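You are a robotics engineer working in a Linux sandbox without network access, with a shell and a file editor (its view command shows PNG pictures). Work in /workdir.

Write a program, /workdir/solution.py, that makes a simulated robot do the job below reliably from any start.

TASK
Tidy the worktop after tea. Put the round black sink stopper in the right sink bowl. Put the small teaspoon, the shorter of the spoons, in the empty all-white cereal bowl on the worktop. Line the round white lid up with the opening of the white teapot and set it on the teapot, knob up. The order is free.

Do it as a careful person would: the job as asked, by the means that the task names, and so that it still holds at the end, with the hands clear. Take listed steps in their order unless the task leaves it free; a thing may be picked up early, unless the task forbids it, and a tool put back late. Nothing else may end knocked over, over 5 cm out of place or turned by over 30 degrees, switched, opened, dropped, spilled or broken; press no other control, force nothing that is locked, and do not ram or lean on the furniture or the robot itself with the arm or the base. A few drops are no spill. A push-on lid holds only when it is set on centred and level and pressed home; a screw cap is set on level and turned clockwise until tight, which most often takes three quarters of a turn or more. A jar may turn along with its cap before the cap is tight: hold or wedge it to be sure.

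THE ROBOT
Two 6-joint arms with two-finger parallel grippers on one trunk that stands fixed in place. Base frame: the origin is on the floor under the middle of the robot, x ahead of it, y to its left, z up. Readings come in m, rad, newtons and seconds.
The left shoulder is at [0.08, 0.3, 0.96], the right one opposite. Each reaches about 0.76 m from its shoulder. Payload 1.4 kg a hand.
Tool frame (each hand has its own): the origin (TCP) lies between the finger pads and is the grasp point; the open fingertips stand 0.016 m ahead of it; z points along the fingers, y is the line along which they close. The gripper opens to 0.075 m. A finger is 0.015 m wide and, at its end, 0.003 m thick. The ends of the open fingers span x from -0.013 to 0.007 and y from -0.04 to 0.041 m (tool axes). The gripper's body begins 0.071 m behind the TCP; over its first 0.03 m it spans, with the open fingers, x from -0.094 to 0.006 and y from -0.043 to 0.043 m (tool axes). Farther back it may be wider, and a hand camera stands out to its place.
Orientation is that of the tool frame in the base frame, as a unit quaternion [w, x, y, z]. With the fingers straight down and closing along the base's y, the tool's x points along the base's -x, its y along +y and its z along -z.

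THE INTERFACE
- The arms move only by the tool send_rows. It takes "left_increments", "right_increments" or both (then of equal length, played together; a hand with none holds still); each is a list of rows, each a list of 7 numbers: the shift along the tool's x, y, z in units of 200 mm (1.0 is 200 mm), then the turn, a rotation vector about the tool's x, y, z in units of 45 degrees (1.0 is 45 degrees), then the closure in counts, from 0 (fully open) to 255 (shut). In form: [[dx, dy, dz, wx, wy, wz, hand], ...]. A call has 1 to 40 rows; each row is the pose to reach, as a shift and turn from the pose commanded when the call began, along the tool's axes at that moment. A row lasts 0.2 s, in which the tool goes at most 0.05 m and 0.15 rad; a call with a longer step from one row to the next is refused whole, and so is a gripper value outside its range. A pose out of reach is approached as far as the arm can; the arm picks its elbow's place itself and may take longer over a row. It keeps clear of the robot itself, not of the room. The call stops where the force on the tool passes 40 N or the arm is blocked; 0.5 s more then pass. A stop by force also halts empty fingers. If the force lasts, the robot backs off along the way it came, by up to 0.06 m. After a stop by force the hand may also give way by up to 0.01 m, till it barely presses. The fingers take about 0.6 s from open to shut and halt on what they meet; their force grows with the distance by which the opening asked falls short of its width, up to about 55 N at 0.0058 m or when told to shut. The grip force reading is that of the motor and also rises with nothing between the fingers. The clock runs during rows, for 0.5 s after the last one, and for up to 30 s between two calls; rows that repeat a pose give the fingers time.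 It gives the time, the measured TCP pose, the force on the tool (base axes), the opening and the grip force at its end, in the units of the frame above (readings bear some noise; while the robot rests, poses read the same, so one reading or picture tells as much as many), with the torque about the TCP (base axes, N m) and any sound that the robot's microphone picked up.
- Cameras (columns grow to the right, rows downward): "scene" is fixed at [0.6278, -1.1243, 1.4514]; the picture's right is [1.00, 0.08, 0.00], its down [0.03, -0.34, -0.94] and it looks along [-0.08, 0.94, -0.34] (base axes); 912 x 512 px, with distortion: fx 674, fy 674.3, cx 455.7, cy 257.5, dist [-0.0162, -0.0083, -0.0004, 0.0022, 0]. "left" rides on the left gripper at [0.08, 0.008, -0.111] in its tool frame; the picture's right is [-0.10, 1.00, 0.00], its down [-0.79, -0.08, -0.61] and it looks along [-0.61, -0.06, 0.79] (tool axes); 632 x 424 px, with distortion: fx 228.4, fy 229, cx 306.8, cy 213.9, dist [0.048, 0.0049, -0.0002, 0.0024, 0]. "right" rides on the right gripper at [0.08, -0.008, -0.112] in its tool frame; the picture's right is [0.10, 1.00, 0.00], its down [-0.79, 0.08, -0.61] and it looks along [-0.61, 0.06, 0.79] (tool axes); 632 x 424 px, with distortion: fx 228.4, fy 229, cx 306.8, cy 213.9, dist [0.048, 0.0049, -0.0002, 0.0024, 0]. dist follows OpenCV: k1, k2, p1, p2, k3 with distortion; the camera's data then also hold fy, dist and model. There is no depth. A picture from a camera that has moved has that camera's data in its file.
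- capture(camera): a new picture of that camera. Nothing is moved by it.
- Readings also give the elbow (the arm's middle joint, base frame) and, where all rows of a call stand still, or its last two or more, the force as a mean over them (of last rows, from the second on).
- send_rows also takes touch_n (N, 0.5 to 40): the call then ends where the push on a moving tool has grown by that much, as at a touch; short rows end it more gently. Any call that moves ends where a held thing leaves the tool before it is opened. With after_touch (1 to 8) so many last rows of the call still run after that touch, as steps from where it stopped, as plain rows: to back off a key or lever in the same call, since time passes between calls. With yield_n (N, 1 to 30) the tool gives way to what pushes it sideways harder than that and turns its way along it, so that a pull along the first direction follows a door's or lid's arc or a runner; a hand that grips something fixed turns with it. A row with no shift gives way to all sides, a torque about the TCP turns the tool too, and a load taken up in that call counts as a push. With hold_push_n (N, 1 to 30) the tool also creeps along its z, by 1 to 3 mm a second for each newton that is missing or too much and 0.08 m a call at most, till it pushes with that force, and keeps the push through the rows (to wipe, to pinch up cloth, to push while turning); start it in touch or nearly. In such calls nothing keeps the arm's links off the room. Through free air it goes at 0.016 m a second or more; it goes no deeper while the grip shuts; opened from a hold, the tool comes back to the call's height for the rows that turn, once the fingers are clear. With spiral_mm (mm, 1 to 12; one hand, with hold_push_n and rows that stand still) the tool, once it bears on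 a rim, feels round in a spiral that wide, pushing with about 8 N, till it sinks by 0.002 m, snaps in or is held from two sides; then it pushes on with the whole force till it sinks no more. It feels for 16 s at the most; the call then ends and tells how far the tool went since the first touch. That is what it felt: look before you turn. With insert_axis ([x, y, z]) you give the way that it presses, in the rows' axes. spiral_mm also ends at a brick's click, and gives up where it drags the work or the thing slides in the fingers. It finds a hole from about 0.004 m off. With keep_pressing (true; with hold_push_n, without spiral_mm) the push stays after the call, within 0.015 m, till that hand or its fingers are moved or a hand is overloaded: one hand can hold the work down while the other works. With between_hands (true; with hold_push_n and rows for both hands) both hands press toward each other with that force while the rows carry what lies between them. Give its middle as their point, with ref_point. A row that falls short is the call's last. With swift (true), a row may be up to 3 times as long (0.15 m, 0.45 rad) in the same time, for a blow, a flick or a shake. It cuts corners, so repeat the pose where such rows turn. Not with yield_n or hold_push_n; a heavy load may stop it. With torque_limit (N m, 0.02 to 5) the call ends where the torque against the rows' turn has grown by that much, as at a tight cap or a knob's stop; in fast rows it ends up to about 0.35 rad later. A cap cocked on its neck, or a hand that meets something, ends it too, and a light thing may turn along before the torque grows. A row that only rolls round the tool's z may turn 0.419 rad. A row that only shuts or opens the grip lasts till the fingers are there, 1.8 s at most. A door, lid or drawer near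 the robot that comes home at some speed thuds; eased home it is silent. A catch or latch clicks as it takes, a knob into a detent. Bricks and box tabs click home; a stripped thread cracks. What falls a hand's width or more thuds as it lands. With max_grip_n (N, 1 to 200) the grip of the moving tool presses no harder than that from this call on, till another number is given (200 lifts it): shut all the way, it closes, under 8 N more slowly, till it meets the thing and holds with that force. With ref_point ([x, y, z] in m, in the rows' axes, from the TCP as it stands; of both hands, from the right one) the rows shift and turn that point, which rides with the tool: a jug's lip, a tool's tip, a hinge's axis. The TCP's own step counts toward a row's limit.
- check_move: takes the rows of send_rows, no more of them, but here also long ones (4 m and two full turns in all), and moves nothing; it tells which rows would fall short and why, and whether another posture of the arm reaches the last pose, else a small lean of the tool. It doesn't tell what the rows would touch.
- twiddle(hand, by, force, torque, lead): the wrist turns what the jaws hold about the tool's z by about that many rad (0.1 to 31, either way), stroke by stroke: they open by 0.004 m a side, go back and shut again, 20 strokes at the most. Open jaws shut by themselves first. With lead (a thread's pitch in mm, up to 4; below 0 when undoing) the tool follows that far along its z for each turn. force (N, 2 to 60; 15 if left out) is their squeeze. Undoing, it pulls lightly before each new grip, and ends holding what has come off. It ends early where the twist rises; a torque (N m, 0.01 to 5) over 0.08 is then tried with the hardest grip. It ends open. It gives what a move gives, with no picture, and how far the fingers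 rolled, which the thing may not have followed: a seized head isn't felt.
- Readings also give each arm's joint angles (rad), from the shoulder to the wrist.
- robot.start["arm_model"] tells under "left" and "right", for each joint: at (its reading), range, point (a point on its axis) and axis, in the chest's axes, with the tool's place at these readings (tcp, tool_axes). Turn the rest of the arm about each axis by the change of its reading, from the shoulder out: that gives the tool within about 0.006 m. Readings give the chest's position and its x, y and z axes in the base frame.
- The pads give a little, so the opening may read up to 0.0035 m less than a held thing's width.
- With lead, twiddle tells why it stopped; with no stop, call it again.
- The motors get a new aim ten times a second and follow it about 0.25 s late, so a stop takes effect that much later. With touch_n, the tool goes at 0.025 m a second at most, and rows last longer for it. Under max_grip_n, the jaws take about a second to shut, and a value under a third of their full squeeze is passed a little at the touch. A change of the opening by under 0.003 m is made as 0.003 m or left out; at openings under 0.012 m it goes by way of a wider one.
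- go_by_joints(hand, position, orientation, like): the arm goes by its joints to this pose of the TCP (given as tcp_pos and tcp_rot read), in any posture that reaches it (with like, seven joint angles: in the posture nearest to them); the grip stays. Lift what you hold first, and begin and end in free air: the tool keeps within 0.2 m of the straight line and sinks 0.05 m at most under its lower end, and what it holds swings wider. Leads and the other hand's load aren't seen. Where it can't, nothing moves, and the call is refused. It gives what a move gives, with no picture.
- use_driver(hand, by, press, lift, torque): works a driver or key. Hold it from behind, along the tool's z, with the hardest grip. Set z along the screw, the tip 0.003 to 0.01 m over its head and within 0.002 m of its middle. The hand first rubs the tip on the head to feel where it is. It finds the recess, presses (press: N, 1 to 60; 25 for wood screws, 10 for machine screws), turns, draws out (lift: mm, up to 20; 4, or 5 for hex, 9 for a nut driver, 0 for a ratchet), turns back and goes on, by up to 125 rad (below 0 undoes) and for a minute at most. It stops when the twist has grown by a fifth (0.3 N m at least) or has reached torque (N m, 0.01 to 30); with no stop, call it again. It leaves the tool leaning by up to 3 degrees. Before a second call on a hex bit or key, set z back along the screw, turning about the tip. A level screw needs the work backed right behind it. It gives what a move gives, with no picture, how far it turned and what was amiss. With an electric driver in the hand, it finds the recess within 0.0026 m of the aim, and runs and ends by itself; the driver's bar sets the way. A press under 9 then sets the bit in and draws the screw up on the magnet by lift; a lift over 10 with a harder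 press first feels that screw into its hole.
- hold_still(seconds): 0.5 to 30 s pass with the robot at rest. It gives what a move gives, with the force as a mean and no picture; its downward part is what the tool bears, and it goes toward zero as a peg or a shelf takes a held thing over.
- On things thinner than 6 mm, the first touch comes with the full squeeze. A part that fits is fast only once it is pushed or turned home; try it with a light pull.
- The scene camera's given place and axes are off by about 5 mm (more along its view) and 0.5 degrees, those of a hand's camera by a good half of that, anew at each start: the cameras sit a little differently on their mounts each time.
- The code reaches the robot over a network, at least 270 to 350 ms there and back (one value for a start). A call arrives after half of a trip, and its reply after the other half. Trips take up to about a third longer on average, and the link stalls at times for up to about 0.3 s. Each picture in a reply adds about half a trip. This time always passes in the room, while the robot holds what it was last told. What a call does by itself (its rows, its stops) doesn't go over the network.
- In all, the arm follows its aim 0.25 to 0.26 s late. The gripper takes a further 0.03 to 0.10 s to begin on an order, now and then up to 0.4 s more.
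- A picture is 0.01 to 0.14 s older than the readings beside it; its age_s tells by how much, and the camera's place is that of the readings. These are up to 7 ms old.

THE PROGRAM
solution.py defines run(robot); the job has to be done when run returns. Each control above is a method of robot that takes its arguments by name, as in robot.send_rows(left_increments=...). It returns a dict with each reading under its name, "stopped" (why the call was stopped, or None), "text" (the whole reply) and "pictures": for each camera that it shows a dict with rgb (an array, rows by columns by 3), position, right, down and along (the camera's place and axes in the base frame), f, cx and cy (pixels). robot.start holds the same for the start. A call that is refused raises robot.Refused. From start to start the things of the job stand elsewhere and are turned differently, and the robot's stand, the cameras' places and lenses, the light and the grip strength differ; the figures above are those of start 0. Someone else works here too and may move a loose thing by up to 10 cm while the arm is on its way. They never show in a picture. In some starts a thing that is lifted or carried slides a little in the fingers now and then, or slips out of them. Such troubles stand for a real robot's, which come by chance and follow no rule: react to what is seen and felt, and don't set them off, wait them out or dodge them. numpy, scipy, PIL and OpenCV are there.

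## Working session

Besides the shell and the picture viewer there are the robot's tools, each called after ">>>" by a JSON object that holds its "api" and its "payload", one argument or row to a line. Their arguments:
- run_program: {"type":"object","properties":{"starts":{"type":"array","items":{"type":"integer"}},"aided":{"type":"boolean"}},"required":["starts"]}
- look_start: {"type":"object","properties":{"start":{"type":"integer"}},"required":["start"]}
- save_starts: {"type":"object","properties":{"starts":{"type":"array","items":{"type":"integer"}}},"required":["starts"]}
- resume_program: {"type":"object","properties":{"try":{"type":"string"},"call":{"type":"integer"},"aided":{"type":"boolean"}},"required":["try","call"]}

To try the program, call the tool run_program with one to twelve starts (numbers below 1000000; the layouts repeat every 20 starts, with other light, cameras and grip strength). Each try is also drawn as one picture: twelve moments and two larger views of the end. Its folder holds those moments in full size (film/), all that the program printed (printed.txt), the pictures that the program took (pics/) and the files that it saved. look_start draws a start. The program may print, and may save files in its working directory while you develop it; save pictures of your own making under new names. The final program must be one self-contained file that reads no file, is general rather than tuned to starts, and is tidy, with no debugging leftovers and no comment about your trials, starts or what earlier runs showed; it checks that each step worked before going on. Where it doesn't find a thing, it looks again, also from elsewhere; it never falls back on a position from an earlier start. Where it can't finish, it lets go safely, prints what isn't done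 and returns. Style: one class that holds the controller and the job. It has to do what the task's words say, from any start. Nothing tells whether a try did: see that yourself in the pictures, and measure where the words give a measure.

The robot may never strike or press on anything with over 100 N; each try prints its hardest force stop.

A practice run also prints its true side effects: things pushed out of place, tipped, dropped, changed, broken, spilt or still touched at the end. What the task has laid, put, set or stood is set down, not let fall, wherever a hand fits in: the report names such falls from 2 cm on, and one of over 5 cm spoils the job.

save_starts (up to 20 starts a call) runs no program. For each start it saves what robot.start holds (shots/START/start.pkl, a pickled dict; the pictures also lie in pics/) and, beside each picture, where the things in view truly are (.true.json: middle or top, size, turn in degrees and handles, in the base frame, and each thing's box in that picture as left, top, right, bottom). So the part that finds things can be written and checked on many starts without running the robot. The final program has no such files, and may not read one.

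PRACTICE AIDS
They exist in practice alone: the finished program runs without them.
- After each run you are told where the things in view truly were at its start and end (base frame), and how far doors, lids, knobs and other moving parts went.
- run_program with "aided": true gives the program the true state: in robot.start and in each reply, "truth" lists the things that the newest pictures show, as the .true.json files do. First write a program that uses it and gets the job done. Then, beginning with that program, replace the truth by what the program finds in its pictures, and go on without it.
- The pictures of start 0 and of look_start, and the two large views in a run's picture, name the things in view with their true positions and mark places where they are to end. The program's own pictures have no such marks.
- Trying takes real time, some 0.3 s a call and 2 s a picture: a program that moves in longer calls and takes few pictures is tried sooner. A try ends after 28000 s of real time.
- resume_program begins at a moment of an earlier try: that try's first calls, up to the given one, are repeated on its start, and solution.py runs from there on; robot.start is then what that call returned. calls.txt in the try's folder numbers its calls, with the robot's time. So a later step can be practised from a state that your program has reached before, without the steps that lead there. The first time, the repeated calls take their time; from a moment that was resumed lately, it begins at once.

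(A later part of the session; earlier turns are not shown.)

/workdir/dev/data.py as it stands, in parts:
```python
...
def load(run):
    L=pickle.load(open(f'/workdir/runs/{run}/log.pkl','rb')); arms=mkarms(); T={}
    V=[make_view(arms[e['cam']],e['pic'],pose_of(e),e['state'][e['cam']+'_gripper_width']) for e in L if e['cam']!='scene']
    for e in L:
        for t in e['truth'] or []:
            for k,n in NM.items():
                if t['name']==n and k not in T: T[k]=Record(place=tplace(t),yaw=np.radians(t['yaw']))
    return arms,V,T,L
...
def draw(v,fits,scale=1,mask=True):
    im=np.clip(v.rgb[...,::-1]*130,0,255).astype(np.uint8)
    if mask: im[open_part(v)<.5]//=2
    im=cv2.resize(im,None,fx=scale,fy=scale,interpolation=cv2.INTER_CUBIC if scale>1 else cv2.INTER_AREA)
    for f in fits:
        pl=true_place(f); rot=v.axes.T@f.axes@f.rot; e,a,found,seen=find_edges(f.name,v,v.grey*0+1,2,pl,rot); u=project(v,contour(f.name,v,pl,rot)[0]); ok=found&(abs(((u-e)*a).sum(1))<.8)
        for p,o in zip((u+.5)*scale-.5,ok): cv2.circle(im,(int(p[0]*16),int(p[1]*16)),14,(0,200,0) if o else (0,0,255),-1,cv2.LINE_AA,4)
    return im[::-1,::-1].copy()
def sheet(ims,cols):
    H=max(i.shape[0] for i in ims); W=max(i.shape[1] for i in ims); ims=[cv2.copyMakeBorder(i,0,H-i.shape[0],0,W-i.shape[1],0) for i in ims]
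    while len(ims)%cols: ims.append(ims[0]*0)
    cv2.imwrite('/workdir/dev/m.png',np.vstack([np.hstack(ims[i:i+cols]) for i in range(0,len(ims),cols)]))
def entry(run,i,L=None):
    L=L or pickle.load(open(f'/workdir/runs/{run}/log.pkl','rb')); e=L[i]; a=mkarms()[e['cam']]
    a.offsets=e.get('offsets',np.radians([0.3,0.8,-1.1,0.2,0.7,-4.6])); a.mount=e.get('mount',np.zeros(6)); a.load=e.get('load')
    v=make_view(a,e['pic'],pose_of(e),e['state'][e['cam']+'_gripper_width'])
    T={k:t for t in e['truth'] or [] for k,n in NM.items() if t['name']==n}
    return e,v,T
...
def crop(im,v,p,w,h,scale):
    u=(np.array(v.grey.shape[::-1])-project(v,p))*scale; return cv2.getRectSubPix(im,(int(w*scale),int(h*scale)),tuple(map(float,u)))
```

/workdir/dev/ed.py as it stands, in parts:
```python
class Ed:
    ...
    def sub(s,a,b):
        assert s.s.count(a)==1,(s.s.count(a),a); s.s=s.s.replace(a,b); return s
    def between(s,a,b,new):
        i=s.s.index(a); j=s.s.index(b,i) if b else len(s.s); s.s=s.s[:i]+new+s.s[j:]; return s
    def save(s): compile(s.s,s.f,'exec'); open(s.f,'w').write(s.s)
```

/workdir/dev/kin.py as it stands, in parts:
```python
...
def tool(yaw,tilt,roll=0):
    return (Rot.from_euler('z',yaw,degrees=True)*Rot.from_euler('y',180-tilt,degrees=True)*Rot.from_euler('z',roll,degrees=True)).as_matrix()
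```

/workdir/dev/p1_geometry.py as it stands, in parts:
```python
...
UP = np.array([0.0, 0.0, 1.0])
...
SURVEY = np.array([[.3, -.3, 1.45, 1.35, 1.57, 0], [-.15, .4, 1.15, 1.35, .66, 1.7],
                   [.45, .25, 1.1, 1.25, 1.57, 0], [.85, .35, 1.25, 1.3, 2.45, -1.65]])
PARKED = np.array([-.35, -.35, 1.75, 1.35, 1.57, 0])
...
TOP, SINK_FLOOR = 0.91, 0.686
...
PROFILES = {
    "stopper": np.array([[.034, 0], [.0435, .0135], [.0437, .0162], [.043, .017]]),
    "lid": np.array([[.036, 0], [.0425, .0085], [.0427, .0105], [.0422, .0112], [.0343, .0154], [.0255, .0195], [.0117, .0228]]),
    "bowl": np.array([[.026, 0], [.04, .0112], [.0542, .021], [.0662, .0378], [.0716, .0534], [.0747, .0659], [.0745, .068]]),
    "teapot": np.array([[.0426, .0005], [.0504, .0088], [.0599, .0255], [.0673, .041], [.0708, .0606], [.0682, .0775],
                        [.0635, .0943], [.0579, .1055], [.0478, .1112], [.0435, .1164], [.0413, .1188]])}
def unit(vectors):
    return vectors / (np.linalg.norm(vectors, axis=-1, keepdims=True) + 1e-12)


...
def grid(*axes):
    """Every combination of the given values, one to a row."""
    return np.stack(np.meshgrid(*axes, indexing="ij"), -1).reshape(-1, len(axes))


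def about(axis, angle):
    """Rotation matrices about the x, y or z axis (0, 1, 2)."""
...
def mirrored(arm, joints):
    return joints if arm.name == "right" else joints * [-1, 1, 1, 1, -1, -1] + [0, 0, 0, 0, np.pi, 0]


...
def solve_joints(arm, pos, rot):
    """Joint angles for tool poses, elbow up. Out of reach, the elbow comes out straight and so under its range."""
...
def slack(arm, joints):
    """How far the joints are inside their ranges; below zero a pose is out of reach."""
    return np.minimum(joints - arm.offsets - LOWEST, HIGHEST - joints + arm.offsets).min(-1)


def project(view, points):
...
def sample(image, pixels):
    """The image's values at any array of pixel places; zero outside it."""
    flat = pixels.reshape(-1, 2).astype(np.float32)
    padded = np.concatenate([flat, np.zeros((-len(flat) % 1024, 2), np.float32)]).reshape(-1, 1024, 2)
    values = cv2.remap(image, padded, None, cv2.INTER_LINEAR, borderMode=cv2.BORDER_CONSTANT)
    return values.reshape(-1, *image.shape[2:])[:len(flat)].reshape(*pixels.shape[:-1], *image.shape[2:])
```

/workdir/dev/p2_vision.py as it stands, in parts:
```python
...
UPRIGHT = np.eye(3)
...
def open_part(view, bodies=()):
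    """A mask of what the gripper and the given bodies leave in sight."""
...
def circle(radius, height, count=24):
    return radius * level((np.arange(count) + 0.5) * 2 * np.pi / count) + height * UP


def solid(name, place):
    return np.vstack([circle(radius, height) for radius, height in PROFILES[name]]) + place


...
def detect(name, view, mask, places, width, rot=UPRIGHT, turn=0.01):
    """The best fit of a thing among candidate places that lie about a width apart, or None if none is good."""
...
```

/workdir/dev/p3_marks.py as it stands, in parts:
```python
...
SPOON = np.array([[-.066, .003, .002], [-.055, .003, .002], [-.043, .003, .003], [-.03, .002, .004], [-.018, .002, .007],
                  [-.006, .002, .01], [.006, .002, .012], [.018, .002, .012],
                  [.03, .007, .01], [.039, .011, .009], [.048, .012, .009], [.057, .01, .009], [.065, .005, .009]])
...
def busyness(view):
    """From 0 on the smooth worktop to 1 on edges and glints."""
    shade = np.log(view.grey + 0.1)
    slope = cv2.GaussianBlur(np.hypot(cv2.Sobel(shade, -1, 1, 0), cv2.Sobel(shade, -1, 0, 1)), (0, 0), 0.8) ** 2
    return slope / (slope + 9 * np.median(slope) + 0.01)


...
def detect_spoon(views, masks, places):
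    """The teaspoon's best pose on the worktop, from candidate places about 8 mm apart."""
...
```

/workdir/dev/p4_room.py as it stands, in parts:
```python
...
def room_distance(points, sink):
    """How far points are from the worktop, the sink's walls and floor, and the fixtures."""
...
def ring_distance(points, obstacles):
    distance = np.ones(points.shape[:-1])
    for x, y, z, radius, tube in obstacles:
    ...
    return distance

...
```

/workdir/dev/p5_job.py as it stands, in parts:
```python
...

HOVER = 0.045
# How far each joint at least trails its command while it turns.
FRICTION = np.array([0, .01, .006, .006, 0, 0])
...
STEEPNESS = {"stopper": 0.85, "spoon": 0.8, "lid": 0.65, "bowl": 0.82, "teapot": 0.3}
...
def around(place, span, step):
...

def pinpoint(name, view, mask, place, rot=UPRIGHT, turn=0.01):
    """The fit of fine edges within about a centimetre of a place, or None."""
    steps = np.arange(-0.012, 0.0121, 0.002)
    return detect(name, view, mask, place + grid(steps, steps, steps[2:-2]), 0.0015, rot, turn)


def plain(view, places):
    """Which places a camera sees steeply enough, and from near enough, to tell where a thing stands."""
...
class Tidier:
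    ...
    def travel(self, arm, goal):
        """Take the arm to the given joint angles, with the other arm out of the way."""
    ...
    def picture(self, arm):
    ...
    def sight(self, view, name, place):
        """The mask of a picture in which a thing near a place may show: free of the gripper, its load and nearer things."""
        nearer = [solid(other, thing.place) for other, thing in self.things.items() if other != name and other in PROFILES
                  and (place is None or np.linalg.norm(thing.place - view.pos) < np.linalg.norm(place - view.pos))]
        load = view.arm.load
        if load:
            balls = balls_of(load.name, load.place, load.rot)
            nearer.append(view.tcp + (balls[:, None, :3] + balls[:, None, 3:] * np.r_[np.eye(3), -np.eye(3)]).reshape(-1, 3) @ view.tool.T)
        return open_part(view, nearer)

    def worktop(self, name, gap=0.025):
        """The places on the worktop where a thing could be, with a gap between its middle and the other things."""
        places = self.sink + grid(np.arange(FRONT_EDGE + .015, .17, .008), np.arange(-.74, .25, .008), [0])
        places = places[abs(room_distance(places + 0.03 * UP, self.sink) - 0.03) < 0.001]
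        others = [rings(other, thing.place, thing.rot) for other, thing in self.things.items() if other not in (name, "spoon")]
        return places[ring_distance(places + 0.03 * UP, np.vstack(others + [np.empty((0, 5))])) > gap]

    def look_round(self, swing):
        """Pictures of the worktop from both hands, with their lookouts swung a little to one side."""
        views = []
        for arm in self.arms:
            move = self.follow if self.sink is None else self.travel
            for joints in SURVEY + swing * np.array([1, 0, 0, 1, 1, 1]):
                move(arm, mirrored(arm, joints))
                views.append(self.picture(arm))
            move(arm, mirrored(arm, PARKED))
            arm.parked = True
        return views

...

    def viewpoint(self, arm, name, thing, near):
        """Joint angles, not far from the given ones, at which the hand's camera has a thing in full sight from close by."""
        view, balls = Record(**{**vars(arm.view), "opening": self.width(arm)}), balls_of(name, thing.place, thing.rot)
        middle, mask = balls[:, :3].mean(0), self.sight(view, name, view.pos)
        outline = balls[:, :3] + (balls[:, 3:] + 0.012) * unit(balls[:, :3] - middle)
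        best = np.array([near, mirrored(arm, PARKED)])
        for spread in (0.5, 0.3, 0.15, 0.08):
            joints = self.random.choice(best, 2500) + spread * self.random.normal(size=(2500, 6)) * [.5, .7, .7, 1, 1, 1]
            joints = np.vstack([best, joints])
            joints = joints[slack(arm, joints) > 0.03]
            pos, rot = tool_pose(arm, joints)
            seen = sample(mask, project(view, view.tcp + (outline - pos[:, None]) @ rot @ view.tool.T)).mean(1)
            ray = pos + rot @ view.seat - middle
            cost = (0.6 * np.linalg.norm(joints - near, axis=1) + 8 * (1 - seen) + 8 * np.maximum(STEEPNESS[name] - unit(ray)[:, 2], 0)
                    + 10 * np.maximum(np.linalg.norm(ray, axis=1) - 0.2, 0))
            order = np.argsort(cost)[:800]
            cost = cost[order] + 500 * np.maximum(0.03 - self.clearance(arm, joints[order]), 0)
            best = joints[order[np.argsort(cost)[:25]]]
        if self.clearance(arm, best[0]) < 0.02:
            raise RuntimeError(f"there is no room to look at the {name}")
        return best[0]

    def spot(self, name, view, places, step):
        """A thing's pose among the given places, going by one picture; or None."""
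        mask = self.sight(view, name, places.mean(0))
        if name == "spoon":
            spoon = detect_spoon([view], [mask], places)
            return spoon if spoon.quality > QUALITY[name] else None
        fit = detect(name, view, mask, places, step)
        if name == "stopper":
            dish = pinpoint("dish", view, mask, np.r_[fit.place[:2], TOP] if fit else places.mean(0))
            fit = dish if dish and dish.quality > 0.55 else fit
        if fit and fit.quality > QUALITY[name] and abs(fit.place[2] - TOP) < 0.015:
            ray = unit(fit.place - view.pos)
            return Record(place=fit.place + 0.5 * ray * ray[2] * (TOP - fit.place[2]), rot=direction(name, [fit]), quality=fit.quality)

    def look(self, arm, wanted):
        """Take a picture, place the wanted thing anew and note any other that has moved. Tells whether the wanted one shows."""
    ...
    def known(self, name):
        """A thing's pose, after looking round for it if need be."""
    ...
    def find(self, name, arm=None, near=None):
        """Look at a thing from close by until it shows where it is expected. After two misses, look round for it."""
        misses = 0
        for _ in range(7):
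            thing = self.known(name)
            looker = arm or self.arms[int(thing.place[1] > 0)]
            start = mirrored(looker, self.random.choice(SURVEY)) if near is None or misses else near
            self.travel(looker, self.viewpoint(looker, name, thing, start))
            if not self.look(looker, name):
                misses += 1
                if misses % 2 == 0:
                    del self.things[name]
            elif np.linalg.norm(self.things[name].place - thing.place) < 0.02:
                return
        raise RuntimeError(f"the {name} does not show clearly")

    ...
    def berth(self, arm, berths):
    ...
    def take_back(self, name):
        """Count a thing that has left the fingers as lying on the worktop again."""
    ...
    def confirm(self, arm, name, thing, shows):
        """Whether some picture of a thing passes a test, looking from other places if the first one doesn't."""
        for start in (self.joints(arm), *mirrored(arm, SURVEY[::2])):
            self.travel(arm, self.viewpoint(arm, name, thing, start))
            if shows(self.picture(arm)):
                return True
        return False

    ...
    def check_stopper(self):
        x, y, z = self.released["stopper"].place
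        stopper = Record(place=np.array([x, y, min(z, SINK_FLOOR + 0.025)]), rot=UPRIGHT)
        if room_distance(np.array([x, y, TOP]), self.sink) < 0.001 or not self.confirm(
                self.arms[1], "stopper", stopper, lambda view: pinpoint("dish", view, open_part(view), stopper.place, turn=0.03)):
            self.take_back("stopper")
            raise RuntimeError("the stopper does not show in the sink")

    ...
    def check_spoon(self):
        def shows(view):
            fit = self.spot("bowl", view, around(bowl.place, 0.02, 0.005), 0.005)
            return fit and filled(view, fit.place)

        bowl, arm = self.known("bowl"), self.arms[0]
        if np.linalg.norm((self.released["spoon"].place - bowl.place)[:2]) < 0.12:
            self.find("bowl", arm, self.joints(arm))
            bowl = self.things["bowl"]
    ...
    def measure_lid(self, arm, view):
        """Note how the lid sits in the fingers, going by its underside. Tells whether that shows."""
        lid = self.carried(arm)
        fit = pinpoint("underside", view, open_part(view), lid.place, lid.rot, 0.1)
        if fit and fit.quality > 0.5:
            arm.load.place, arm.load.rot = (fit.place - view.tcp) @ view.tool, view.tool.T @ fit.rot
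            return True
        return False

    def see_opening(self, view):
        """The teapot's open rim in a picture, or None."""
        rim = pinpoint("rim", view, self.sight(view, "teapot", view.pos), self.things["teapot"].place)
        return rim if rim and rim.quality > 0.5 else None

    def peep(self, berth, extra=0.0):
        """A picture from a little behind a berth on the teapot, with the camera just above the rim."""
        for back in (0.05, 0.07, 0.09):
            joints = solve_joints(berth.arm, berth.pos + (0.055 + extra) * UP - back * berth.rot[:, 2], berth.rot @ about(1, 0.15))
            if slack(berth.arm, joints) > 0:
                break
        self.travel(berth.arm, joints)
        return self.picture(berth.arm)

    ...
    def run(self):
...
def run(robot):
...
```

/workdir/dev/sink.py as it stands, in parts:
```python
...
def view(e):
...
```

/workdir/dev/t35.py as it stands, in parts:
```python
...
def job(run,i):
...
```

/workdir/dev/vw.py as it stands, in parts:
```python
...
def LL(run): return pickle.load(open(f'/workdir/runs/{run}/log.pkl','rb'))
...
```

View /workdir/dev/m.png

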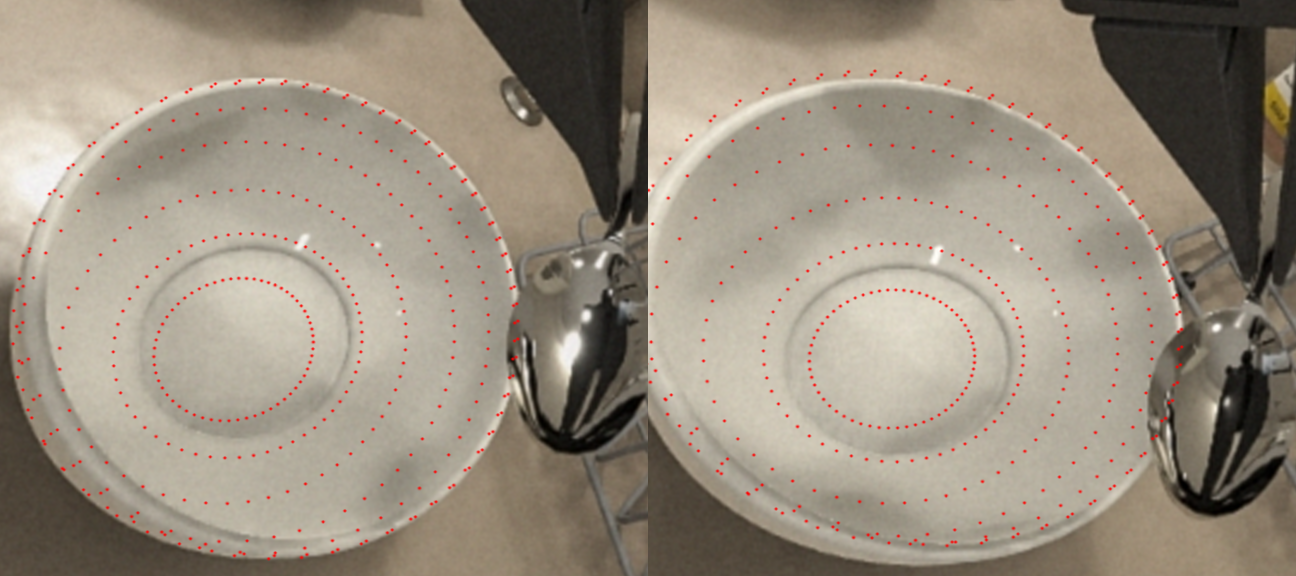

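```bash
cd /workdir/dev; cat > t37.py <<'E'
from t35 import *
import sys
ims=[]
for i in map(int,sys.argv[2:]):
    J,e,v,T=job(sys.argv[1],i); ld=e['load']; fits=[]
    pl,ro=v.tcp+v.tool@ld.place,v.tool@ld.rot
    f=pinpoint('underside',v,open_part(v),pl,ro,.1); print(i,'tool tilt',np.degrees(np.arccos(-v.tool[2,2])).round(),'under',f and (f.quality.round(2),f.seen.round(2),((f.place-pl)@v.tool*1e3).round(1)),'eye-lid',((v.pos-pl)@ro*1e3).round(), T.get('lid'))
    fits.append(f or Record(name='underside',view=v,eye=v.pos,axes=v.axes,place=pl,rot=ro))
    if 'peep' in e['tag']:
        p=J.things['teapot'].place; g=pinpoint('rim',v,J.sight(v,'teapot',v.pos),p); print('   rim',g and (g.quality.round(2),g.seen.round(2),((g.place-p)*1e3).round(1)),'eye-pot',((v.pos-p)*1e3).round())
        if g: fits.append(g)
    ims.append(crop(draw(v,fits,1.6),v,pl-.01*UP,260,200,1.6))
sheet(ims,3)
E
python t37.py 20.6 88 89 91 92 93 94
```

```text
88 tool tilt 81.0 under None eye-lid [-120.   -9.  -51.] {'name': 'teapot lid', 'centre': [0.693, -0.047, 1.077], 'size': [0.086, 0.086, 0.04], 'yaw': -170.0, 'tilt': 11, 'foot_top_z': [1.047, 1.106], 'handles': [[0.696, -0.045, 1.092]]}
   rim (np.float64(0.57), np.float64(1.0), array([-1.6, -6.6,  0. ])) eye-pot [-164.  -83.  130.]
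89 tool tilt 88.0 under None eye-lid [-120.   -9.  -51.] {'name': 'teapot lid', 'centre': [0.741, -0.028, 1.053], 'size': [0.086, 0.086, 0.04], 'yaw': -170.0, 'tilt': 3, 'foot_top_z': [1.03, 1.076], 'handles': [[0.741, -0.028, 1.069]]}
91 tool tilt 81.0 under (np.float64(0.74), np.float64(0.96), array([ 4.1,  1. , -1.3])) eye-lid [-120.   -9.  -52.] {'name': 'teapot lid', 'centre': [0.692, -0.052, 1.085], 'size': [0.086, 0.086, 0.04], 'yaw': -170.0, 'tilt': 10, 'foot_top_z': [1.056, 1.113], 'handles': [[0.694, -0.051, 1.1]]}
   rim (np.float64(0.59), np.float64(1.0), array([-13.9,  -5.4,   2.6])) eye-pot [-164.  -83.  128.]
92 tool tilt 88.0 under (np.float64(0.77), np.float64(1.0), array([ 1.7, -1. ,  1.2])) eye-lid [-119.  -10.  -47.] {'name': 'teapot lid', 'centre': [0.727, -0.038, 1.064], 'size': [0.086, 0.086, 0.04], 'yaw': -170.0, 'tilt': 2, 'foot_top_z': [1.042, 1.086], 'handles': [[0.727, -0.038, 1.08]]}
93 tool tilt 78.0 under (np.float64(0.79), np.float64(1.0), array([-0.8,  0.4,  0.3])) eye-lid [-121.   -9.  -42.] {'name': 'teapot lid', 'centre': [0.684, -0.058, 1.081], 'size': [0.086, 0.086, 0.04], 'yaw': -167.0, 'tilt': 11, 'foot_top_z': [1.052, 1.111], 'handles': [[0.687, -0.057, 1.097]]}
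   rim (np.float64(0.59), np.float64(1.0), array([15.4,  4.7, -1.4])) eye-pot [-156.  -92.  130.]
94 tool tilt 87.0 under (np.float64(0.77), np.float64(1.0), array([ 0.3, -0.2, -0.7])) eye-lid [-122.   -9.  -43.] {'name': 'teapot lid', 'centre': [0.744, -0.035, 1.065], 'size': [0.086, 0.086, 0.04], 'yaw': -166.0, 'tilt': 3, 'foot_top_z': [1.043, 1.088], 'handles': [[0.745, -0.035, 1.081]]}
```

View /workdir/dev/m.png

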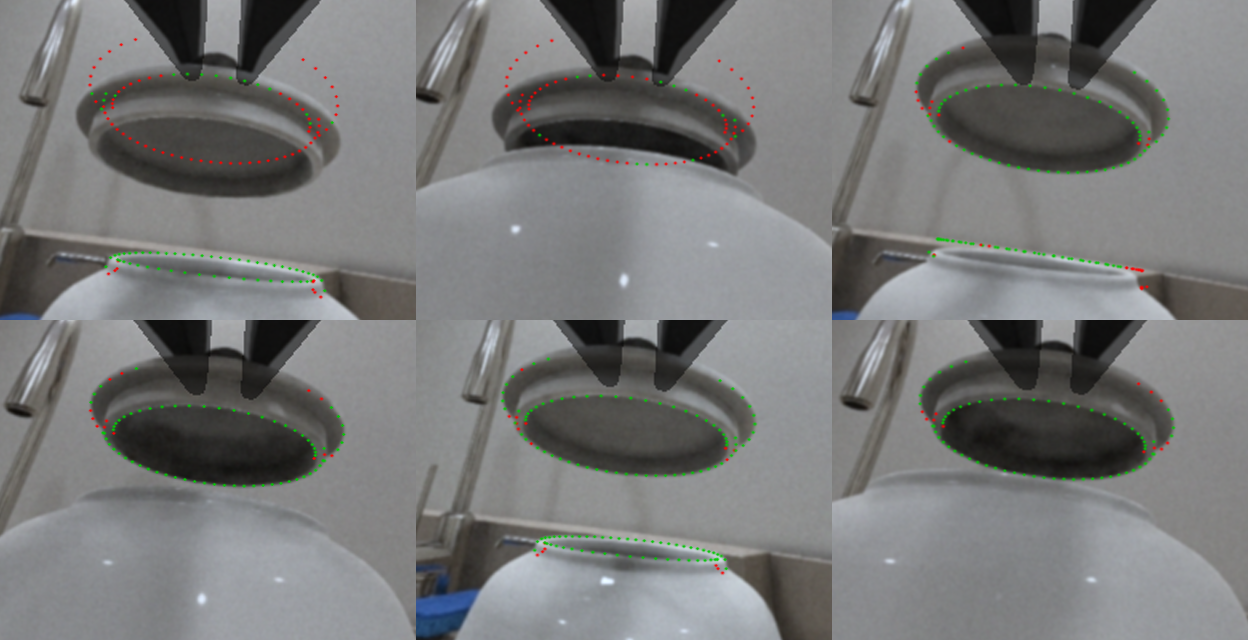

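```bash
cd /workdir/runs; for r in 017_start* 020_start*; do echo $r $(grep -m1 survey $r/trace.txt | cut -d' ' -f4-6) "|" $(grep " lower " $r/trace.txt | sed -n 2p | cut -d' ' -f3-) "|" $(grep -m1 dish $r/trace.txt) "|" $(grep " lower " $r/trace.txt | sed -n 4p| cut -d' ' -f3-4) $(grep "TRUTH teaspoon" $r/trace.txt | tail -1 | sed 's/.*\] //'); done; grep -h " rim " 017_start*/trace.txt 020_start*/trace.txt | tr -s ' ' | tr '\n' ';'; cd ../dev; python vw.py 2 1 20.6:10 20.9:10
```

```text
017_start2 [0.673 0.182] teapot | 8 [1.0,-0.0,25.1] push [ -4 2 -18] F [ 6 -2 4] | dish q0.94 [0.1,-5.9,-3.8] tilt0.7 | 14 [-0.3,-0.0,-1.2] 177.0 34
017_start4 [0.667 0.276] teapot | 8 [2.4,-0.1,31.3] push [ -9 -1 -17] F [6 0 5] | dish q0.79 [-2.1,2.2,0.7] tilt0.8 | 12 [0.9,0.2,-0.1] 165.0 36
017_start5 [0.67 0.282] | 9 [-0.1,0.5,25.7] push [-10 0 -27] F [-9 1 8] | dish q0.93 [-0.3,-4.9,1.6] tilt0.7 | 11 [-1.4,0.2,-0.2] -18.0 37
017_start7 [0.669 0.277] teapot | 9 [0.8,-0.1,26.5] push [ -7 1 -23] F [-5 0 7] | dish q0.92 [-2.1,1.9,2.2] tilt0.3 | 9 [-0.3,-0.3,-1.0] -151.0 37
020_start0 [0.68 0.279] | 8 [0.6,-0.5,31.4] push [ -3 -1 -18] F [-3 1 5] | dish q0.95 [-1.1,4.1,-7.0] tilt1.0 | 14 [0.7,0.1,1.7] -154.0 91
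020_start1 [0.614 0.23 ] | 10 [2.4,-1.2,25.3] push [-16 3 -21] F [-4 1 7] | dish q0.92 [4.2,-3.8,1.6] tilt0.9 | 13 [-0.5,-0.1,0.8] -3.0 34
020_start10 [0.671 0.225] teapot | 8 [0.0,-0.4,31.8] push [ -2 -1 -21] F [-4 1 6] | dish q0.96 [-3.2,-3.0,-3.8] tilt1.1 | 12 [0.6,-0.3,1.6] -165.0 36
020_start11 [0.666 0.226] teapot | 10 [2.1,-0.5,26.2] push [ -9 1 -18] F [-8 1 5] | dish q0.96 [4.8,-3.5,1.0] tilt1.0 | 14 [-1.0,0.4,0.3] -154.0 34
020_start3 [0.622 0.229] teapot | 9 [1.8,-0.4,27.1] push [ -3 1 -18] F [-6 1 6] | dish q0.92 [-0.9,-0.5,-1.5] tilt1.4 | 11 [-0.1,-1.1,0.9] -135.0 34
020_start6 [0.736 0.222] teapot | 6 [3.7,-0.2,52.3] push [-10 3 -25] F [2 1 3] | dish q0.38 [-10.0,6.1,-10.4] tilt5.9 | 10 [-0.1,0.1,-0.3] -112.0 18
020_start8 [0.67 0.282] | 9 [1.8,0.0,23.6] push [ -9 -1 -19] F [3 0 4] | dish q0.70 [0.7,2.7,0.9] tilt0.4 | 16 [1.9,0.5,2.7] -130.0 35
020_start9 [0.631 0.179] teapot | 9 [1.3,-0.7,29.8] push [ -6 3 -22] F [ 4 -1 7] | dish q0.95 [2.6,-5.1,0.8] tilt1.2 | 15 [1.2,0.3,3.2] 126.0 89
 rim q0.77 [2.6,0.1,-0.2] tilt0.7; rim q0.77 [3.1,-2.6,2.3] tilt0.8; rim q0.74 [4.6,0.8,1.9] tilt0.8; rim q0.79 [2.0,-1.3,0.7] tilt0.7; rim q0.79 [0.4,-1.9,1.2] tilt0.7; rim q0.80 [1.8,-1.2,0.4] tilt0.5; rim q0.72 [0.2,-5.6,0.6] tilt0.5; rim q0.78 [1.0,-2.1,1.6] tilt0.5; rim q0.80 [0.6,-2.0,1.4] tilt0.5; rim q0.57 [-1.6,-6.6,0.0] tilt0.7; rim q0.59 [-13.9,-5.4,2.6] tilt2.4; rim q0.59 [15.4,4.7,-1.4] tilt0.8; rim q0.79 [0.7,-1.5,3.2] tilt0.6; rim q0.75 [3.5,1.0,4.7] tilt0.8;
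```

View /workdir/dev/m.png

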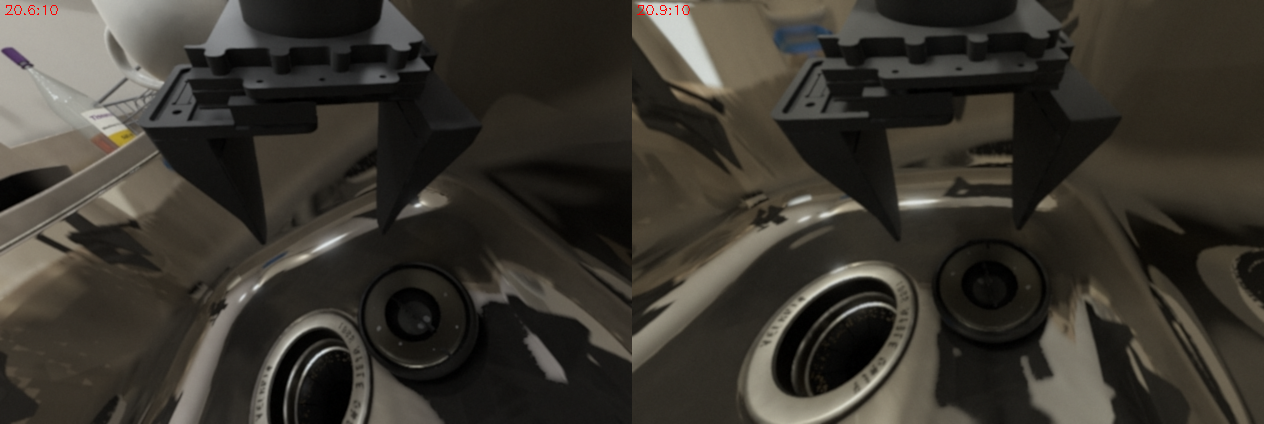

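View /workdir/runs/020_start6/film/03.png

```text
The path /workdir/runs/020_start6/film/03.png does not exist. Please provide a valid path.
```

```bash
cd /workdir/dev; ls ../runs/020_start6/film; cat cl.py
```

```text
00_0s.png
01_41s.png
02_85s.png
03_122s.png
04_175s.png
05_245s.png
06_314s.png
07_439s.png
08_606s.png
09_793s.png
10_880s.png
11_1006s.png
# python cl.py run first last : calls with tcp, force, width
from vw import *
C=pickle.load(open(f'/workdir/runs/{full(sys.argv[1])}/calls.pkl','rb')); h=sys.argv[4] if len(sys.argv)>4 else 'right'
for n in range(int(sys.argv[2]),int(sys.argv[3])+1):
    k,c,o=C[n-1]
    if h+'_tcp_pos' in o: print(n,'/'.join(dict.fromkeys(c.split('/')[-4:-1])),o[h+'_tcp_pos'],np.round(o[h+'_contact_force']).astype(int),o[h+'_gripper_width'],o['stopped'] or '')
```

```bash
cd /workdir/dev; cp p5_job.py p5_old.py; cp p4_room.py p4_old.txt; python - <<'E'
from ed import *
e=Ed('p5_job')
e.sub('''def pinpoint(name, view, mask, place, rot=UPRIGHT, turn=0.01):
    """The fit of fine edges within about a centimetre of a place, or None."""
    steps = np.arange(-0.012, 0.0121, 0.002)
    return detect(name, view, mask, place + grid(steps, steps, steps[2:-2]), 0.0015, rot, turn)
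''','''def pinpoint(name, view, mask, place, rot=UPRIGHT, turn=0.01, spans=(0.012, 0.012, 0.008)):
    """The fit of fine edges close to a place, or None."""
    return detect(name, view, mask, place + grid(*[np.arange(-span, span + 1e-6, 0.002) for span in spans]), 0.0015, rot, turn)


def screened(points, eyes, things):
    """For each eye, which points lie behind one of the things."""
    hidden, ray = False, eyes[:, None] - points
    for name, thing in things.items():
        for radius, height in PROFILES[name][::2] if name in PROFILES else []:
            share = (thing.place[2] + height - points[:, 2:]) / np.maximum(ray[..., 2:], 1e-3)
            hidden |= (share[..., 0] > 0) & (np.linalg.norm((points + share * ray - thing.place)[..., :2], axis=-1) < radius)
    return hidden
''')
e.sub('''        nearer = [solid(other, thing.place) for other, thing in self.things.items() if other != name and other in PROFILES
                  and (place is None or np.linalg.norm(thing.place - view.pos) < np.linalg.norm(place - view.pos))]
''','''        nearer = [solid(other, thing.place) for other, thing in self.things.items() if other != name and other in PROFILES
                  and (place is None or np.linalg.norm(thing.place - view.pos) < np.linalg.norm(place - view.pos))]
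''')
e.sub('''        return places[ring_distance(places + 0.03 * UP, np.vstack(others + [np.empty((0, 5))])) > gap]''',
'''        height, gap = (0.005, 0.005) if name == "spoon" else (0.03, gap)
        return places[ring_distance(places + height * UP, np.vstack(others + [np.empty((0, 5))])) > gap]''')
e.sub('''                move(arm, mirrored(arm, joints))
''','''                move(arm, mirrored(arm, joints) + arm.offsets)
''').sub('''            move(arm, mirrored(arm, PARKED))
''','''            move(arm, mirrored(arm, PARKED) + arm.offsets)
''')
e.sub('''    def viewpoint(self, arm, name, thing, near):
        """Joint angles, not far from the given ones, at which the hand's camera has a thing in full sight from close by."""
''','''    def viewpoint(self, arm, name, thing, near, tried):
        """Joint angles near the given ones at which the camera has a thing in full sight, close by and away from places tried."""
        others = {key: other for key, other in self.things.items() if key != name}
''')
e.sub('''            seen = sample(mask, project(view, view.tcp + (outline - pos[:, None]) @ rot @ view.tool.T)).mean(1)
            ray = pos + rot @ view.seat - middle
            cost = (0.6 * np.linalg.norm(joints - near, axis=1) + 8 * (1 - seen) + 8 * np.maximum(STEEPNESS[name] - unit(ray)[:, 2], 0)
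                    + 10 * np.maximum(np.linalg.norm(ray, axis=1) - 0.2, 0))
''','''            eyes = pos + rot @ view.seat
            seen = sample(mask, project(view, view.tcp + (outline - pos[:, None]) @ rot @ view.tool.T)) > screened(outline, eyes, others)
            cost = (0.6 * np.linalg.norm(joints - near, axis=1) + 8 * np.maximum(STEEPNESS[name] - unit(eyes - middle)[:, 2], 0)
                    + 8 * (1 - seen.mean(1)) + 10 * np.maximum(np.linalg.norm(eyes - middle, axis=1) - 0.2, 0)
                    + 20 * sum(np.maximum(0.12 - np.linalg.norm(eyes - eye, axis=1), 0) for eye in tried))
''')
e.sub('''        mask = self.sight(view, name, places.mean(0))
''','''        mask = self.sight(view, name, None if name == "spoon" else places.mean(0))
''')
e.between('''        """Look at a thing from close by until''','''            elif np.linalg.norm(self.things[name].place - thing.place) < 0.02:''',
'''        """Look at a thing from close by until it shows where it is expected. After three misses, look round for it."""
        tried = []
        for _ in range(8):
            thing = self.known(name)
            looker = arm or self.arms[int(thing.place[1] > 0)]
            self.travel(looker, self.viewpoint(looker, name, thing, self.joints(looker) if near is None else near, tried))
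            if not self.look(looker, name):
                tried.append(looker.view.pos)
                if len(tried) % 3 == 0:
                    del self.things[name]
''')
e.sub('''        for start in (self.joints(arm), *mirrored(arm, SURVEY[::2])):
            self.travel(arm, self.viewpoint(arm, name, thing, start))
            if shows(self.picture(arm)):
                return True
''','''        tried = []
        for _ in range(3):
            self.travel(arm, self.viewpoint(arm, name, thing, self.joints(arm), tried))
            if shows(self.picture(arm)):
                return True
            tried.append(arm.view.pos)
''')
e.between('''        x, y, z = self.released["stopper"].place''','''            self.take_back("stopper")''','''        def shows(view):
            return pinpoint("dish", view, open_part(view), stopper.place, turn=0.03, spans=(0.03, 0.03, 0.01))

        x, y, _ = self.released["stopper"].place
        stopper = Record(place=np.array([x, y, SINK_FLOOR]), rot=UPRIGHT)
        if room_distance(np.array([x, y, TOP]), self.sink) < 0.001 or not self.confirm(self.arms[1], "stopper", stopper, shows):
''')
e.sub('''lid.place, lid.rot, 0.1)''','''lid.place - 0.004 * UP, lid.rot, 0.1, (0.012, 0.012, 0.012))''')
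e.sub('''rim.quality > 0.5 else''','''rim.quality > 0.6 else''')
e.between('''        for back in (0.05, 0.07, 0.09):''','''            if slack(berth.arm, joints) > 0:''','''        rot = berth.rot @ about(1, 0.15)
        height = TOP + PEEP + extra - (rot @ berth.arm.view.seat)[2]
        for back in (0.05, 0.07, 0.09):
            joints = solve_joints(berth.arm, np.r_[(berth.pos - back * berth.rot[:, 2])[:2], height], rot)
''')
e.sub('HOVER = 0.045\n','''# How high a hand waits over a grasp, and how high over the worktop the camera stands to look across the teapot's rim.
HOVER, PEEP = 0.045, 0.155
''')
e.save()
E
cat ed.py; sed -n '/def find/,/does not show clearly/p;/def check_stopper/,/does not show in/p;/def peep/,/return self.picture/p' p5_job.py; cat > t38.py <<'E'
from t35 import *
for i in (14,15,16,17):
    J,e,v,T=job('20.6',i); t=np.array(T['spoon']['centre']); t[2]=TOP
    f=detect_spoon([v],[J.sight(v,'spoon',None)],around(t+[.005,-.01,0],.02,.005)); print(i,f.quality.round(2),((f.place-t)*1e3).round(),np.degrees(np.arctan2(f.rot[1,0],f.rot[0,0])).round(),T['spoon']['yaw'])
for a in (18,26,34,42):
    V=[job('20.6',i)[2] for i in range(a,a+8)]; J=job('20.6',a)[0]
    f=detect_spoon(V,[J.sight(v,'spoon',None) for v in V],J.worktop('spoon')); print(a,f.quality.round(2),((f.place-t)*1e3).round(),np.degrees(np.arctan2(f.rot[1,0],f.rot[0,0])).round())
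E
python t38.py
```

```text
class Ed:
    def __init__(s,f): s.f=f'/workdir/dev/{f}.py'; s.s=open(s.f).read()
    def sub(s,a,b):
        assert s.s.count(a)==1,(s.s.count(a),a); s.s=s.s.replace(a,b); return s
    def between(s,a,b,new):
        i=s.s.index(a); j=s.s.index(b,i) if b else len(s.s); s.s=s.s[:i]+new+s.s[j:]; return s
    def save(s): compile(s.s,s.f,'exec'); open(s.f,'w').write(s.s)
    def find(self, name, arm=None, near=None):
        """Look at a thing from close by until it shows where it is expected. After three misses, look round for it."""
        tried = []
        for _ in range(8):
            thing = self.known(name)
            looker = arm or self.arms[int(thing.place[1] > 0)]
            self.travel(looker, self.viewpoint(looker, name, thing, self.joints(looker) if near is None else near, tried))
            if not self.look(looker, name):
                tried.append(looker.view.pos)
                if len(tried) % 3 == 0:
                    del self.things[name]
            elif np.linalg.norm(self.things[name].place - thing.place) < 0.02:
                return
        raise RuntimeError(f"the {name} does not show clearly")
    def check_stopper(self):
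        def shows(view):
            return pinpoint("dish", view, open_part(view), stopper.place, turn=0.03, spans=(0.03, 0.03, 0.01))

        x, y, _ = self.released["stopper"].place
        stopper = Record(place=np.array([x, y, SINK_FLOOR]), rot=UPRIGHT)
        if room_distance(np.array([x, y, TOP]), self.sink) < 0.001 or not self.confirm(self.arms[1], "stopper", stopper, shows):
            self.take_back("stopper")
            raise RuntimeError("the stopper does not show in the sink")
    def peep(self, berth, extra=0.0):
        """A picture from a little behind a berth on the teapot, with the camera just above the rim."""
        rot = berth.rot @ about(1, 0.15)
        height = TOP + PEEP + extra - (rot @ berth.arm.view.seat)[2]
        for back in (0.05, 0.07, 0.09):
            joints = solve_joints(berth.arm, np.r_[(berth.pos - back * berth.rot[:, 2])[:2], height], rot)
            if slack(berth.arm, joints) > 0:
                break
        self.travel(berth.arm, joints)
        return self.picture(berth.arm)
14 0.64 [  1. -16.   0.] -91.0 -91.0
15 0.46 [  1. -16.   0.] -117.0 -112.0
16 0.32 [  4. -11.   0.] -112.0 -112.0
17 0.34 [  0. -17.   0.] -115.0 -112.0
18 0.19 [ 9. -6.  0.] -112.0
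26 0.19 [  7. -11.   0.] -114.0
34 0.25 [  8. -13.   0.] -112.0
42 0.19 [ 9. -7.  0.] -113.0
```

```bash
cd /workdir/dev; cat > t39.py <<'E'
from t35 import *
ims=[]
for i in (15,16,17,21,20,19):
    J,e,v,T=job('20.6',i); t=np.array([.614,-.243,TOP]); m=J.sight(v,'spoon',None)
    f=detect_spoon([v],[m],around(t+[.005,-.01,0],.02,.005)); print(i,f.quality)
    b=busyness(v); im=(np.dstack([b,b,b*.7+.3*(1-m)])*255).astype(np.uint8); sc=2
    im=cv2.resize(im,None,fx=sc,fy=sc)
    pts=np.vstack([SPOON*[1,0,1],SPOON+[0,.012,0],(SPOON+[0,.012,0])*[1,-1,1]])@f.rot.T+f.place
    for p in project(v,pts): cv2.circle(im,tuple(int(x) for x in (p+.5)*sc*16),20,(0,200,0),-1,cv2.LINE_AA,4)
    ims.append(crop(im[::-1,::-1].copy(),v,f.place,200,200,sc))
sheet(ims,3)
E
python t39.py
```

```text
15 0.4599189848241971
16 0.3220021986989103
17 0.3432036031186859
21 0.17536726140198403
20 0.19764311121322192
19 0.0390317138555991
```

View /workdir/dev/m.png

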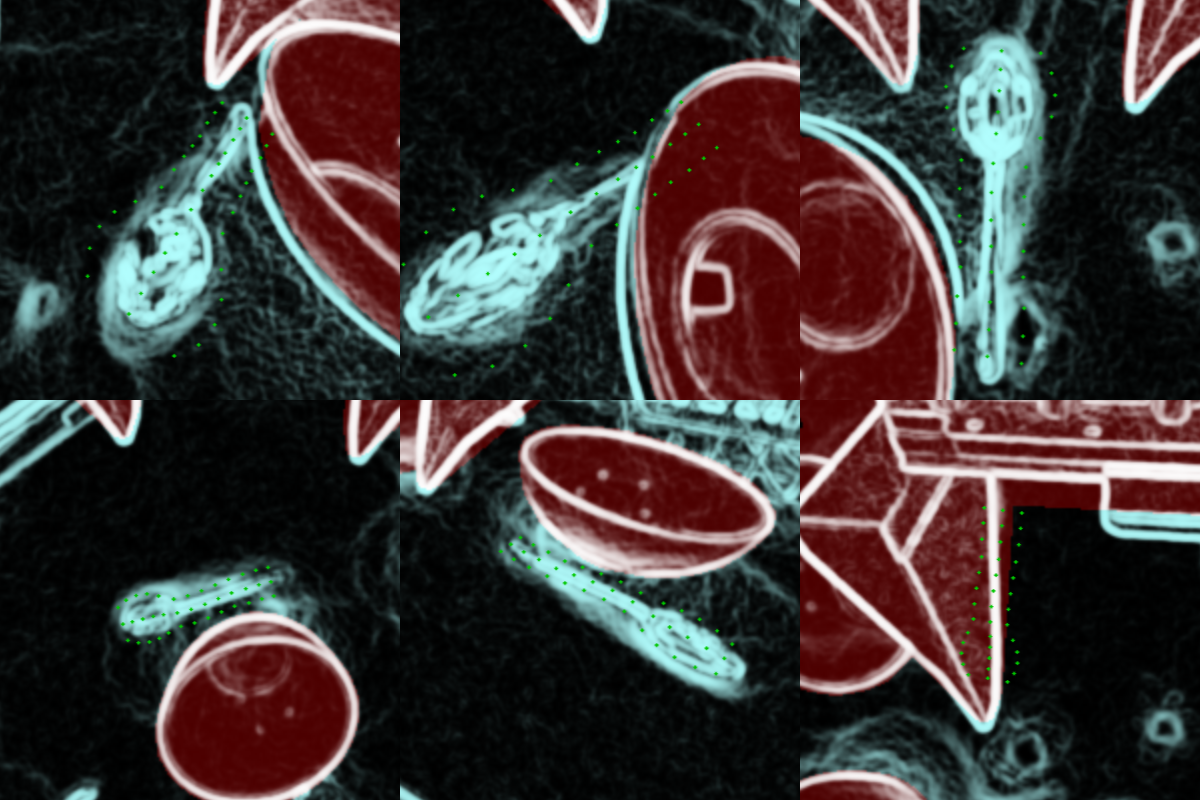

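```bash
cd /workdir/dev; cat > t40.py <<'E'
from t35 import *
import os,p3_marks
from multiprocessing import Pool
def mk(fl):
    def busyness(view):
        key=f'b{fl}'
        if key not in vars(view):
            shade = np.log(view.grey + 0.1)
            slope = cv2.GaussianBlur(np.hypot(cv2.Sobel(shade, -1, 1, 0), cv2.Sobel(shade, -1, 0, 1)), (0, 0), 0.8) ** 2
            vars(view)[key]=slope / (slope + 9 * np.median(slope) + fl)
        return vars(view)[key]
    return busyness
FL=(.01,.06,.15,.35)
def one(run):
    r=f"{int(run[:3])}.{run.split('start')[1]}"; L=LL(run); out=[]
    def ev(tag,J,V,t,near):
        tp=np.r_[t['centre'][:2],TOP]; pl=J.worktop('spoon'); M=[J.sight(v,'spoon',None) for v in V]; d=np.linalg.norm(pl-tp,axis=1)
        far=pl[(d>.1)&((plain(V[0],pl)&(d<.24)) if near else True)]; row=[]
        for fl in FL:
            p3_marks.busyness=mk(fl); f=detect_spoon(V,M,around(tp,.024,.008)); g=detect_spoon(V,M,far) if len(far) else None
            dy=(np.degrees(np.arctan2(f.rot[1,0],f.rot[0,0]))-t['yaw']+180)%360-180
            row.append((f.quality,g.quality if g else 0,dy,((f.place-tp)@about(2,np.radians(t['yaw'])))[0]*1e3))
        out.append((tag,r,np.array(row)))
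    T0=[t for e in L[:8] for t in e['truth'] if t['name']=='teaspoon'][0]
    J=job(r,8)[0]; V=[]
    for i in range(8):
        e=dict(L[i]); k=next(x for x in L[8:] if x['cam']==e['cam']) if any(x['cam']==e['cam'] for x in L[8:]) else None
        if k: e['offsets'],e['mount']=k['offsets'],k['mount']; V.append(entry(run,0,[e])[1])
    if len(V)==8: ev('survey',J,V,T0,False)
    for i,e in enumerate(L):
        if 'bring_spoon/take' in e['tag'] and 'look_round' not in e['tag'] and 'spoon' in e['things']:
            J,e,v,T=job(r,i)
            if 'spoon' in T: ev('look',J,[v],T['spoon'],True)
    if r=='20.6':
        for a in (18,26): ev('survey',job(r,a)[0],[job(r,i)[2] for i in range(a,a+8)],dict(centre=[.614,-.243],yaw=-112),False)
    return out
if __name__=='__main__':
    runs=[r for r in sorted(os.listdir('../runs')) if r[:3] in('016','017','020') and os.path.exists(f'../runs/{r}/log.pkl')]
    R=sum(Pool(2).map(one,runs,1),[]); pickle.dump(R,open('t40.pkl','wb'))
    for tag in('survey','look'):
        A=np.array([x[2] for x in R if x[0]==tag]); print(tag,len(A))
        for k,fl in enumerate(FL): print(fl,'true',np.sort(A[:,k,0])[:6].round(2),np.median(A[:,k,0]).round(2),'false',np.sort(A[:,k,1])[-6:].round(2),'minmargin',(A[:,k,0]-A[:,k,1]).min().round(2),'yaw',np.sort(abs(A[:,k,2]))[-3:].round(),'along',np.percentile(A[:,k,3],[0,10,50,90,100]).round())
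E
time timeout 570 python t40.py
```

```text
survey 18
0.01 true [0.19 0.19 0.31 0.31 0.32 0.35] 0.38 false [0.17 0.18 0.18 0.19 0.19 0.19] minmargin 0.09 yaw [2. 2. 4.] along [-8. -3.  5.  9. 11.]
0.06 true [0.2  0.21 0.29 0.3  0.3  0.33] 0.37 false [0.17 0.18 0.18 0.19 0.19 0.19] minmargin 0.09 yaw [2. 3. 3.] along [-8. -2.  7. 10. 12.]
0.15 true [0.2  0.21 0.26 0.28 0.28 0.3 ] 0.33 false [0.16 0.17 0.17 0.18 0.18 0.19] minmargin 0.09 yaw [2. 2. 2.] along [-8. -2.  7. 10. 12.]
0.35 true [0.18 0.19 0.21 0.22 0.23 0.25] 0.27 false [0.14 0.15 0.15 0.15 0.16 0.18] minmargin 0.07 yaw [2. 3. 3.] along [-8. -2.  7. 10. 12.]
look 33
0.01 true [0.31 0.32 0.34 0.45 0.46 0.47] 0.59 false [0.25 0.25 0.26 0.28 0.29 0.33] minmargin 0.05 yaw [  3.   5. 179.] along [-10.  -5.   5.  16.  39.]
0.06 true [0.28 0.31 0.35 0.42 0.45 0.45] 0.57 false [0.24 0.25 0.25 0.26 0.28 0.3 ] minmargin 0.07 yaw [  4.   5. 179.] along [-10.  -4.   6.  15.  39.]
0.15 true [0.25 0.28 0.34 0.38 0.4  0.4 ] 0.52 false [0.24 0.24 0.25 0.25 0.25 0.26] minmargin 0.08 yaw [  3.   4. 178.] along [-10.  -4.   8.  14.  39.]
0.35 true [0.19 0.23 0.3  0.32 0.32 0.32] 0.43 false [0.2  0.2  0.2  0.2  0.2  0.22] minmargin 0.05 yaw [  4.   5. 178.] along [-8. -4.  8. 14. 39.]
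real	1m18.959s
user	2m4.482s
sys	0m30.694s
```

```bash
cd /workdir/dev; python - <<'E'
import pickle,numpy as np
np.set_printoptions(suppress=True,precision=2)
for t,r,a in pickle.load(open('t40.pkl','rb')):
    if t=='look' and (a[1,0]<.5 or abs(a[1,2])>10 or a[1,1]>.22 or abs(a[1,3])>14): print(r,a[1])
E
grep spoon ../runs/016_start*/trace.txt ../runs/017_start*/trace.txt | grep look | cut -c9-100
```

```text
17.2 [0.65 0.23 2.58 4.92]
17.2 [ 0.6   0.26 -0.85  7.84]
17.5 [  0.28   0.   179.29  39.1 ]
17.7 [0.51 0.24 1.   9.91]
17.7 [ 0.48  0.25 -0.15 11.06]
20.10 [ 0.61  0.24 -0.39  6.89]
20.10 [0.51 0.25 1.29 8.16]
20.11 [0.45 0.19 1.29 3.69]
20.11 [ 0.49  0.23 -1.    7.19]
20.11 [ 0.51  0.24 -0.39 11.66]
20.3 [0.62 0.24 1.02 3.79]
20.3 [0.47 0.22 0.42 2.87]
20.6 [ 0.42  0.17  0.73 15.02]
20.6 [ 0.61  0.22 -0.42 15.98]
20.6 [ 0.45  0.24 -4.56 14.46]
20.6 [0.31 0.18 0.02 8.7 ]
20.6 [ 0.35  0.28 -4.02 14.83]
20.9 [ 0.56  0.3  -0.44 -5.93]
20.9 [ 0.45  0.22  1.85 -4.47]
016_start13/trace.txt:[69] look #12 r spoon e[6,1,0] yaw2 q0.66 d0.21
016_start13/trace.txt:[72] look #13 r spoon e[1,1,0] yaw4 q0.44 d0.15
016_start17/trace.txt:[70] look #12 r spoon e[-2,2,0] yaw1 q0.51 d0.21
016_start17/trace.txt:[73] look #13 r spoon e[-6,4,0] yaw2 q0.62 d0.16
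016_start19/trace.txt:[69] look #12 r spoon e[-10,-1,0] yaw-1 q0.61 d0.21
016_start19/trace.txt:[72] look #13 r spoon e[-6,-2,0] yaw1 q0.67 d0.18
016_start6/trace.txt:[52] look #10 r spoon e[5,-12,0] yaw-1 q0.64 d0.20
016_start6/trace.txt:[55] look #11 r spoon e[3,-13,0] yaw0 q0.59 d0.17
017_start2/trace.txt:[64] look #11 r spoon e[-2,5,0] yaw2 q0.67 d0.21
017_start2/trace.txt:[67] look #12 r spoon e[-1,8,0] yaw0 q0.64 d0.17
017_start4/trace.txt:[66] look #11 r spoon e[-11,-3,0] yaw-0 q0.65 d0.19
017_start4/trace.txt:[69] look #12 r spoon e[-15,1,0] yaw2 q0.68 d0.17
017_start5/trace.txt:[65] look #11 r spoon e[-1,1,0] yaw-0 q0.62 d0.19
017_start5/trace.txt:[68] look #12 r spoon MISSED
017_start7/trace.txt:[66] look #11 r spoon e[-11,-4,0] yaw1 q0.55 d0.21
017_start7/trace.txt:[69] look #12 r spoon e[-16,-11,0] yaw3 q0.54 d0.17
```

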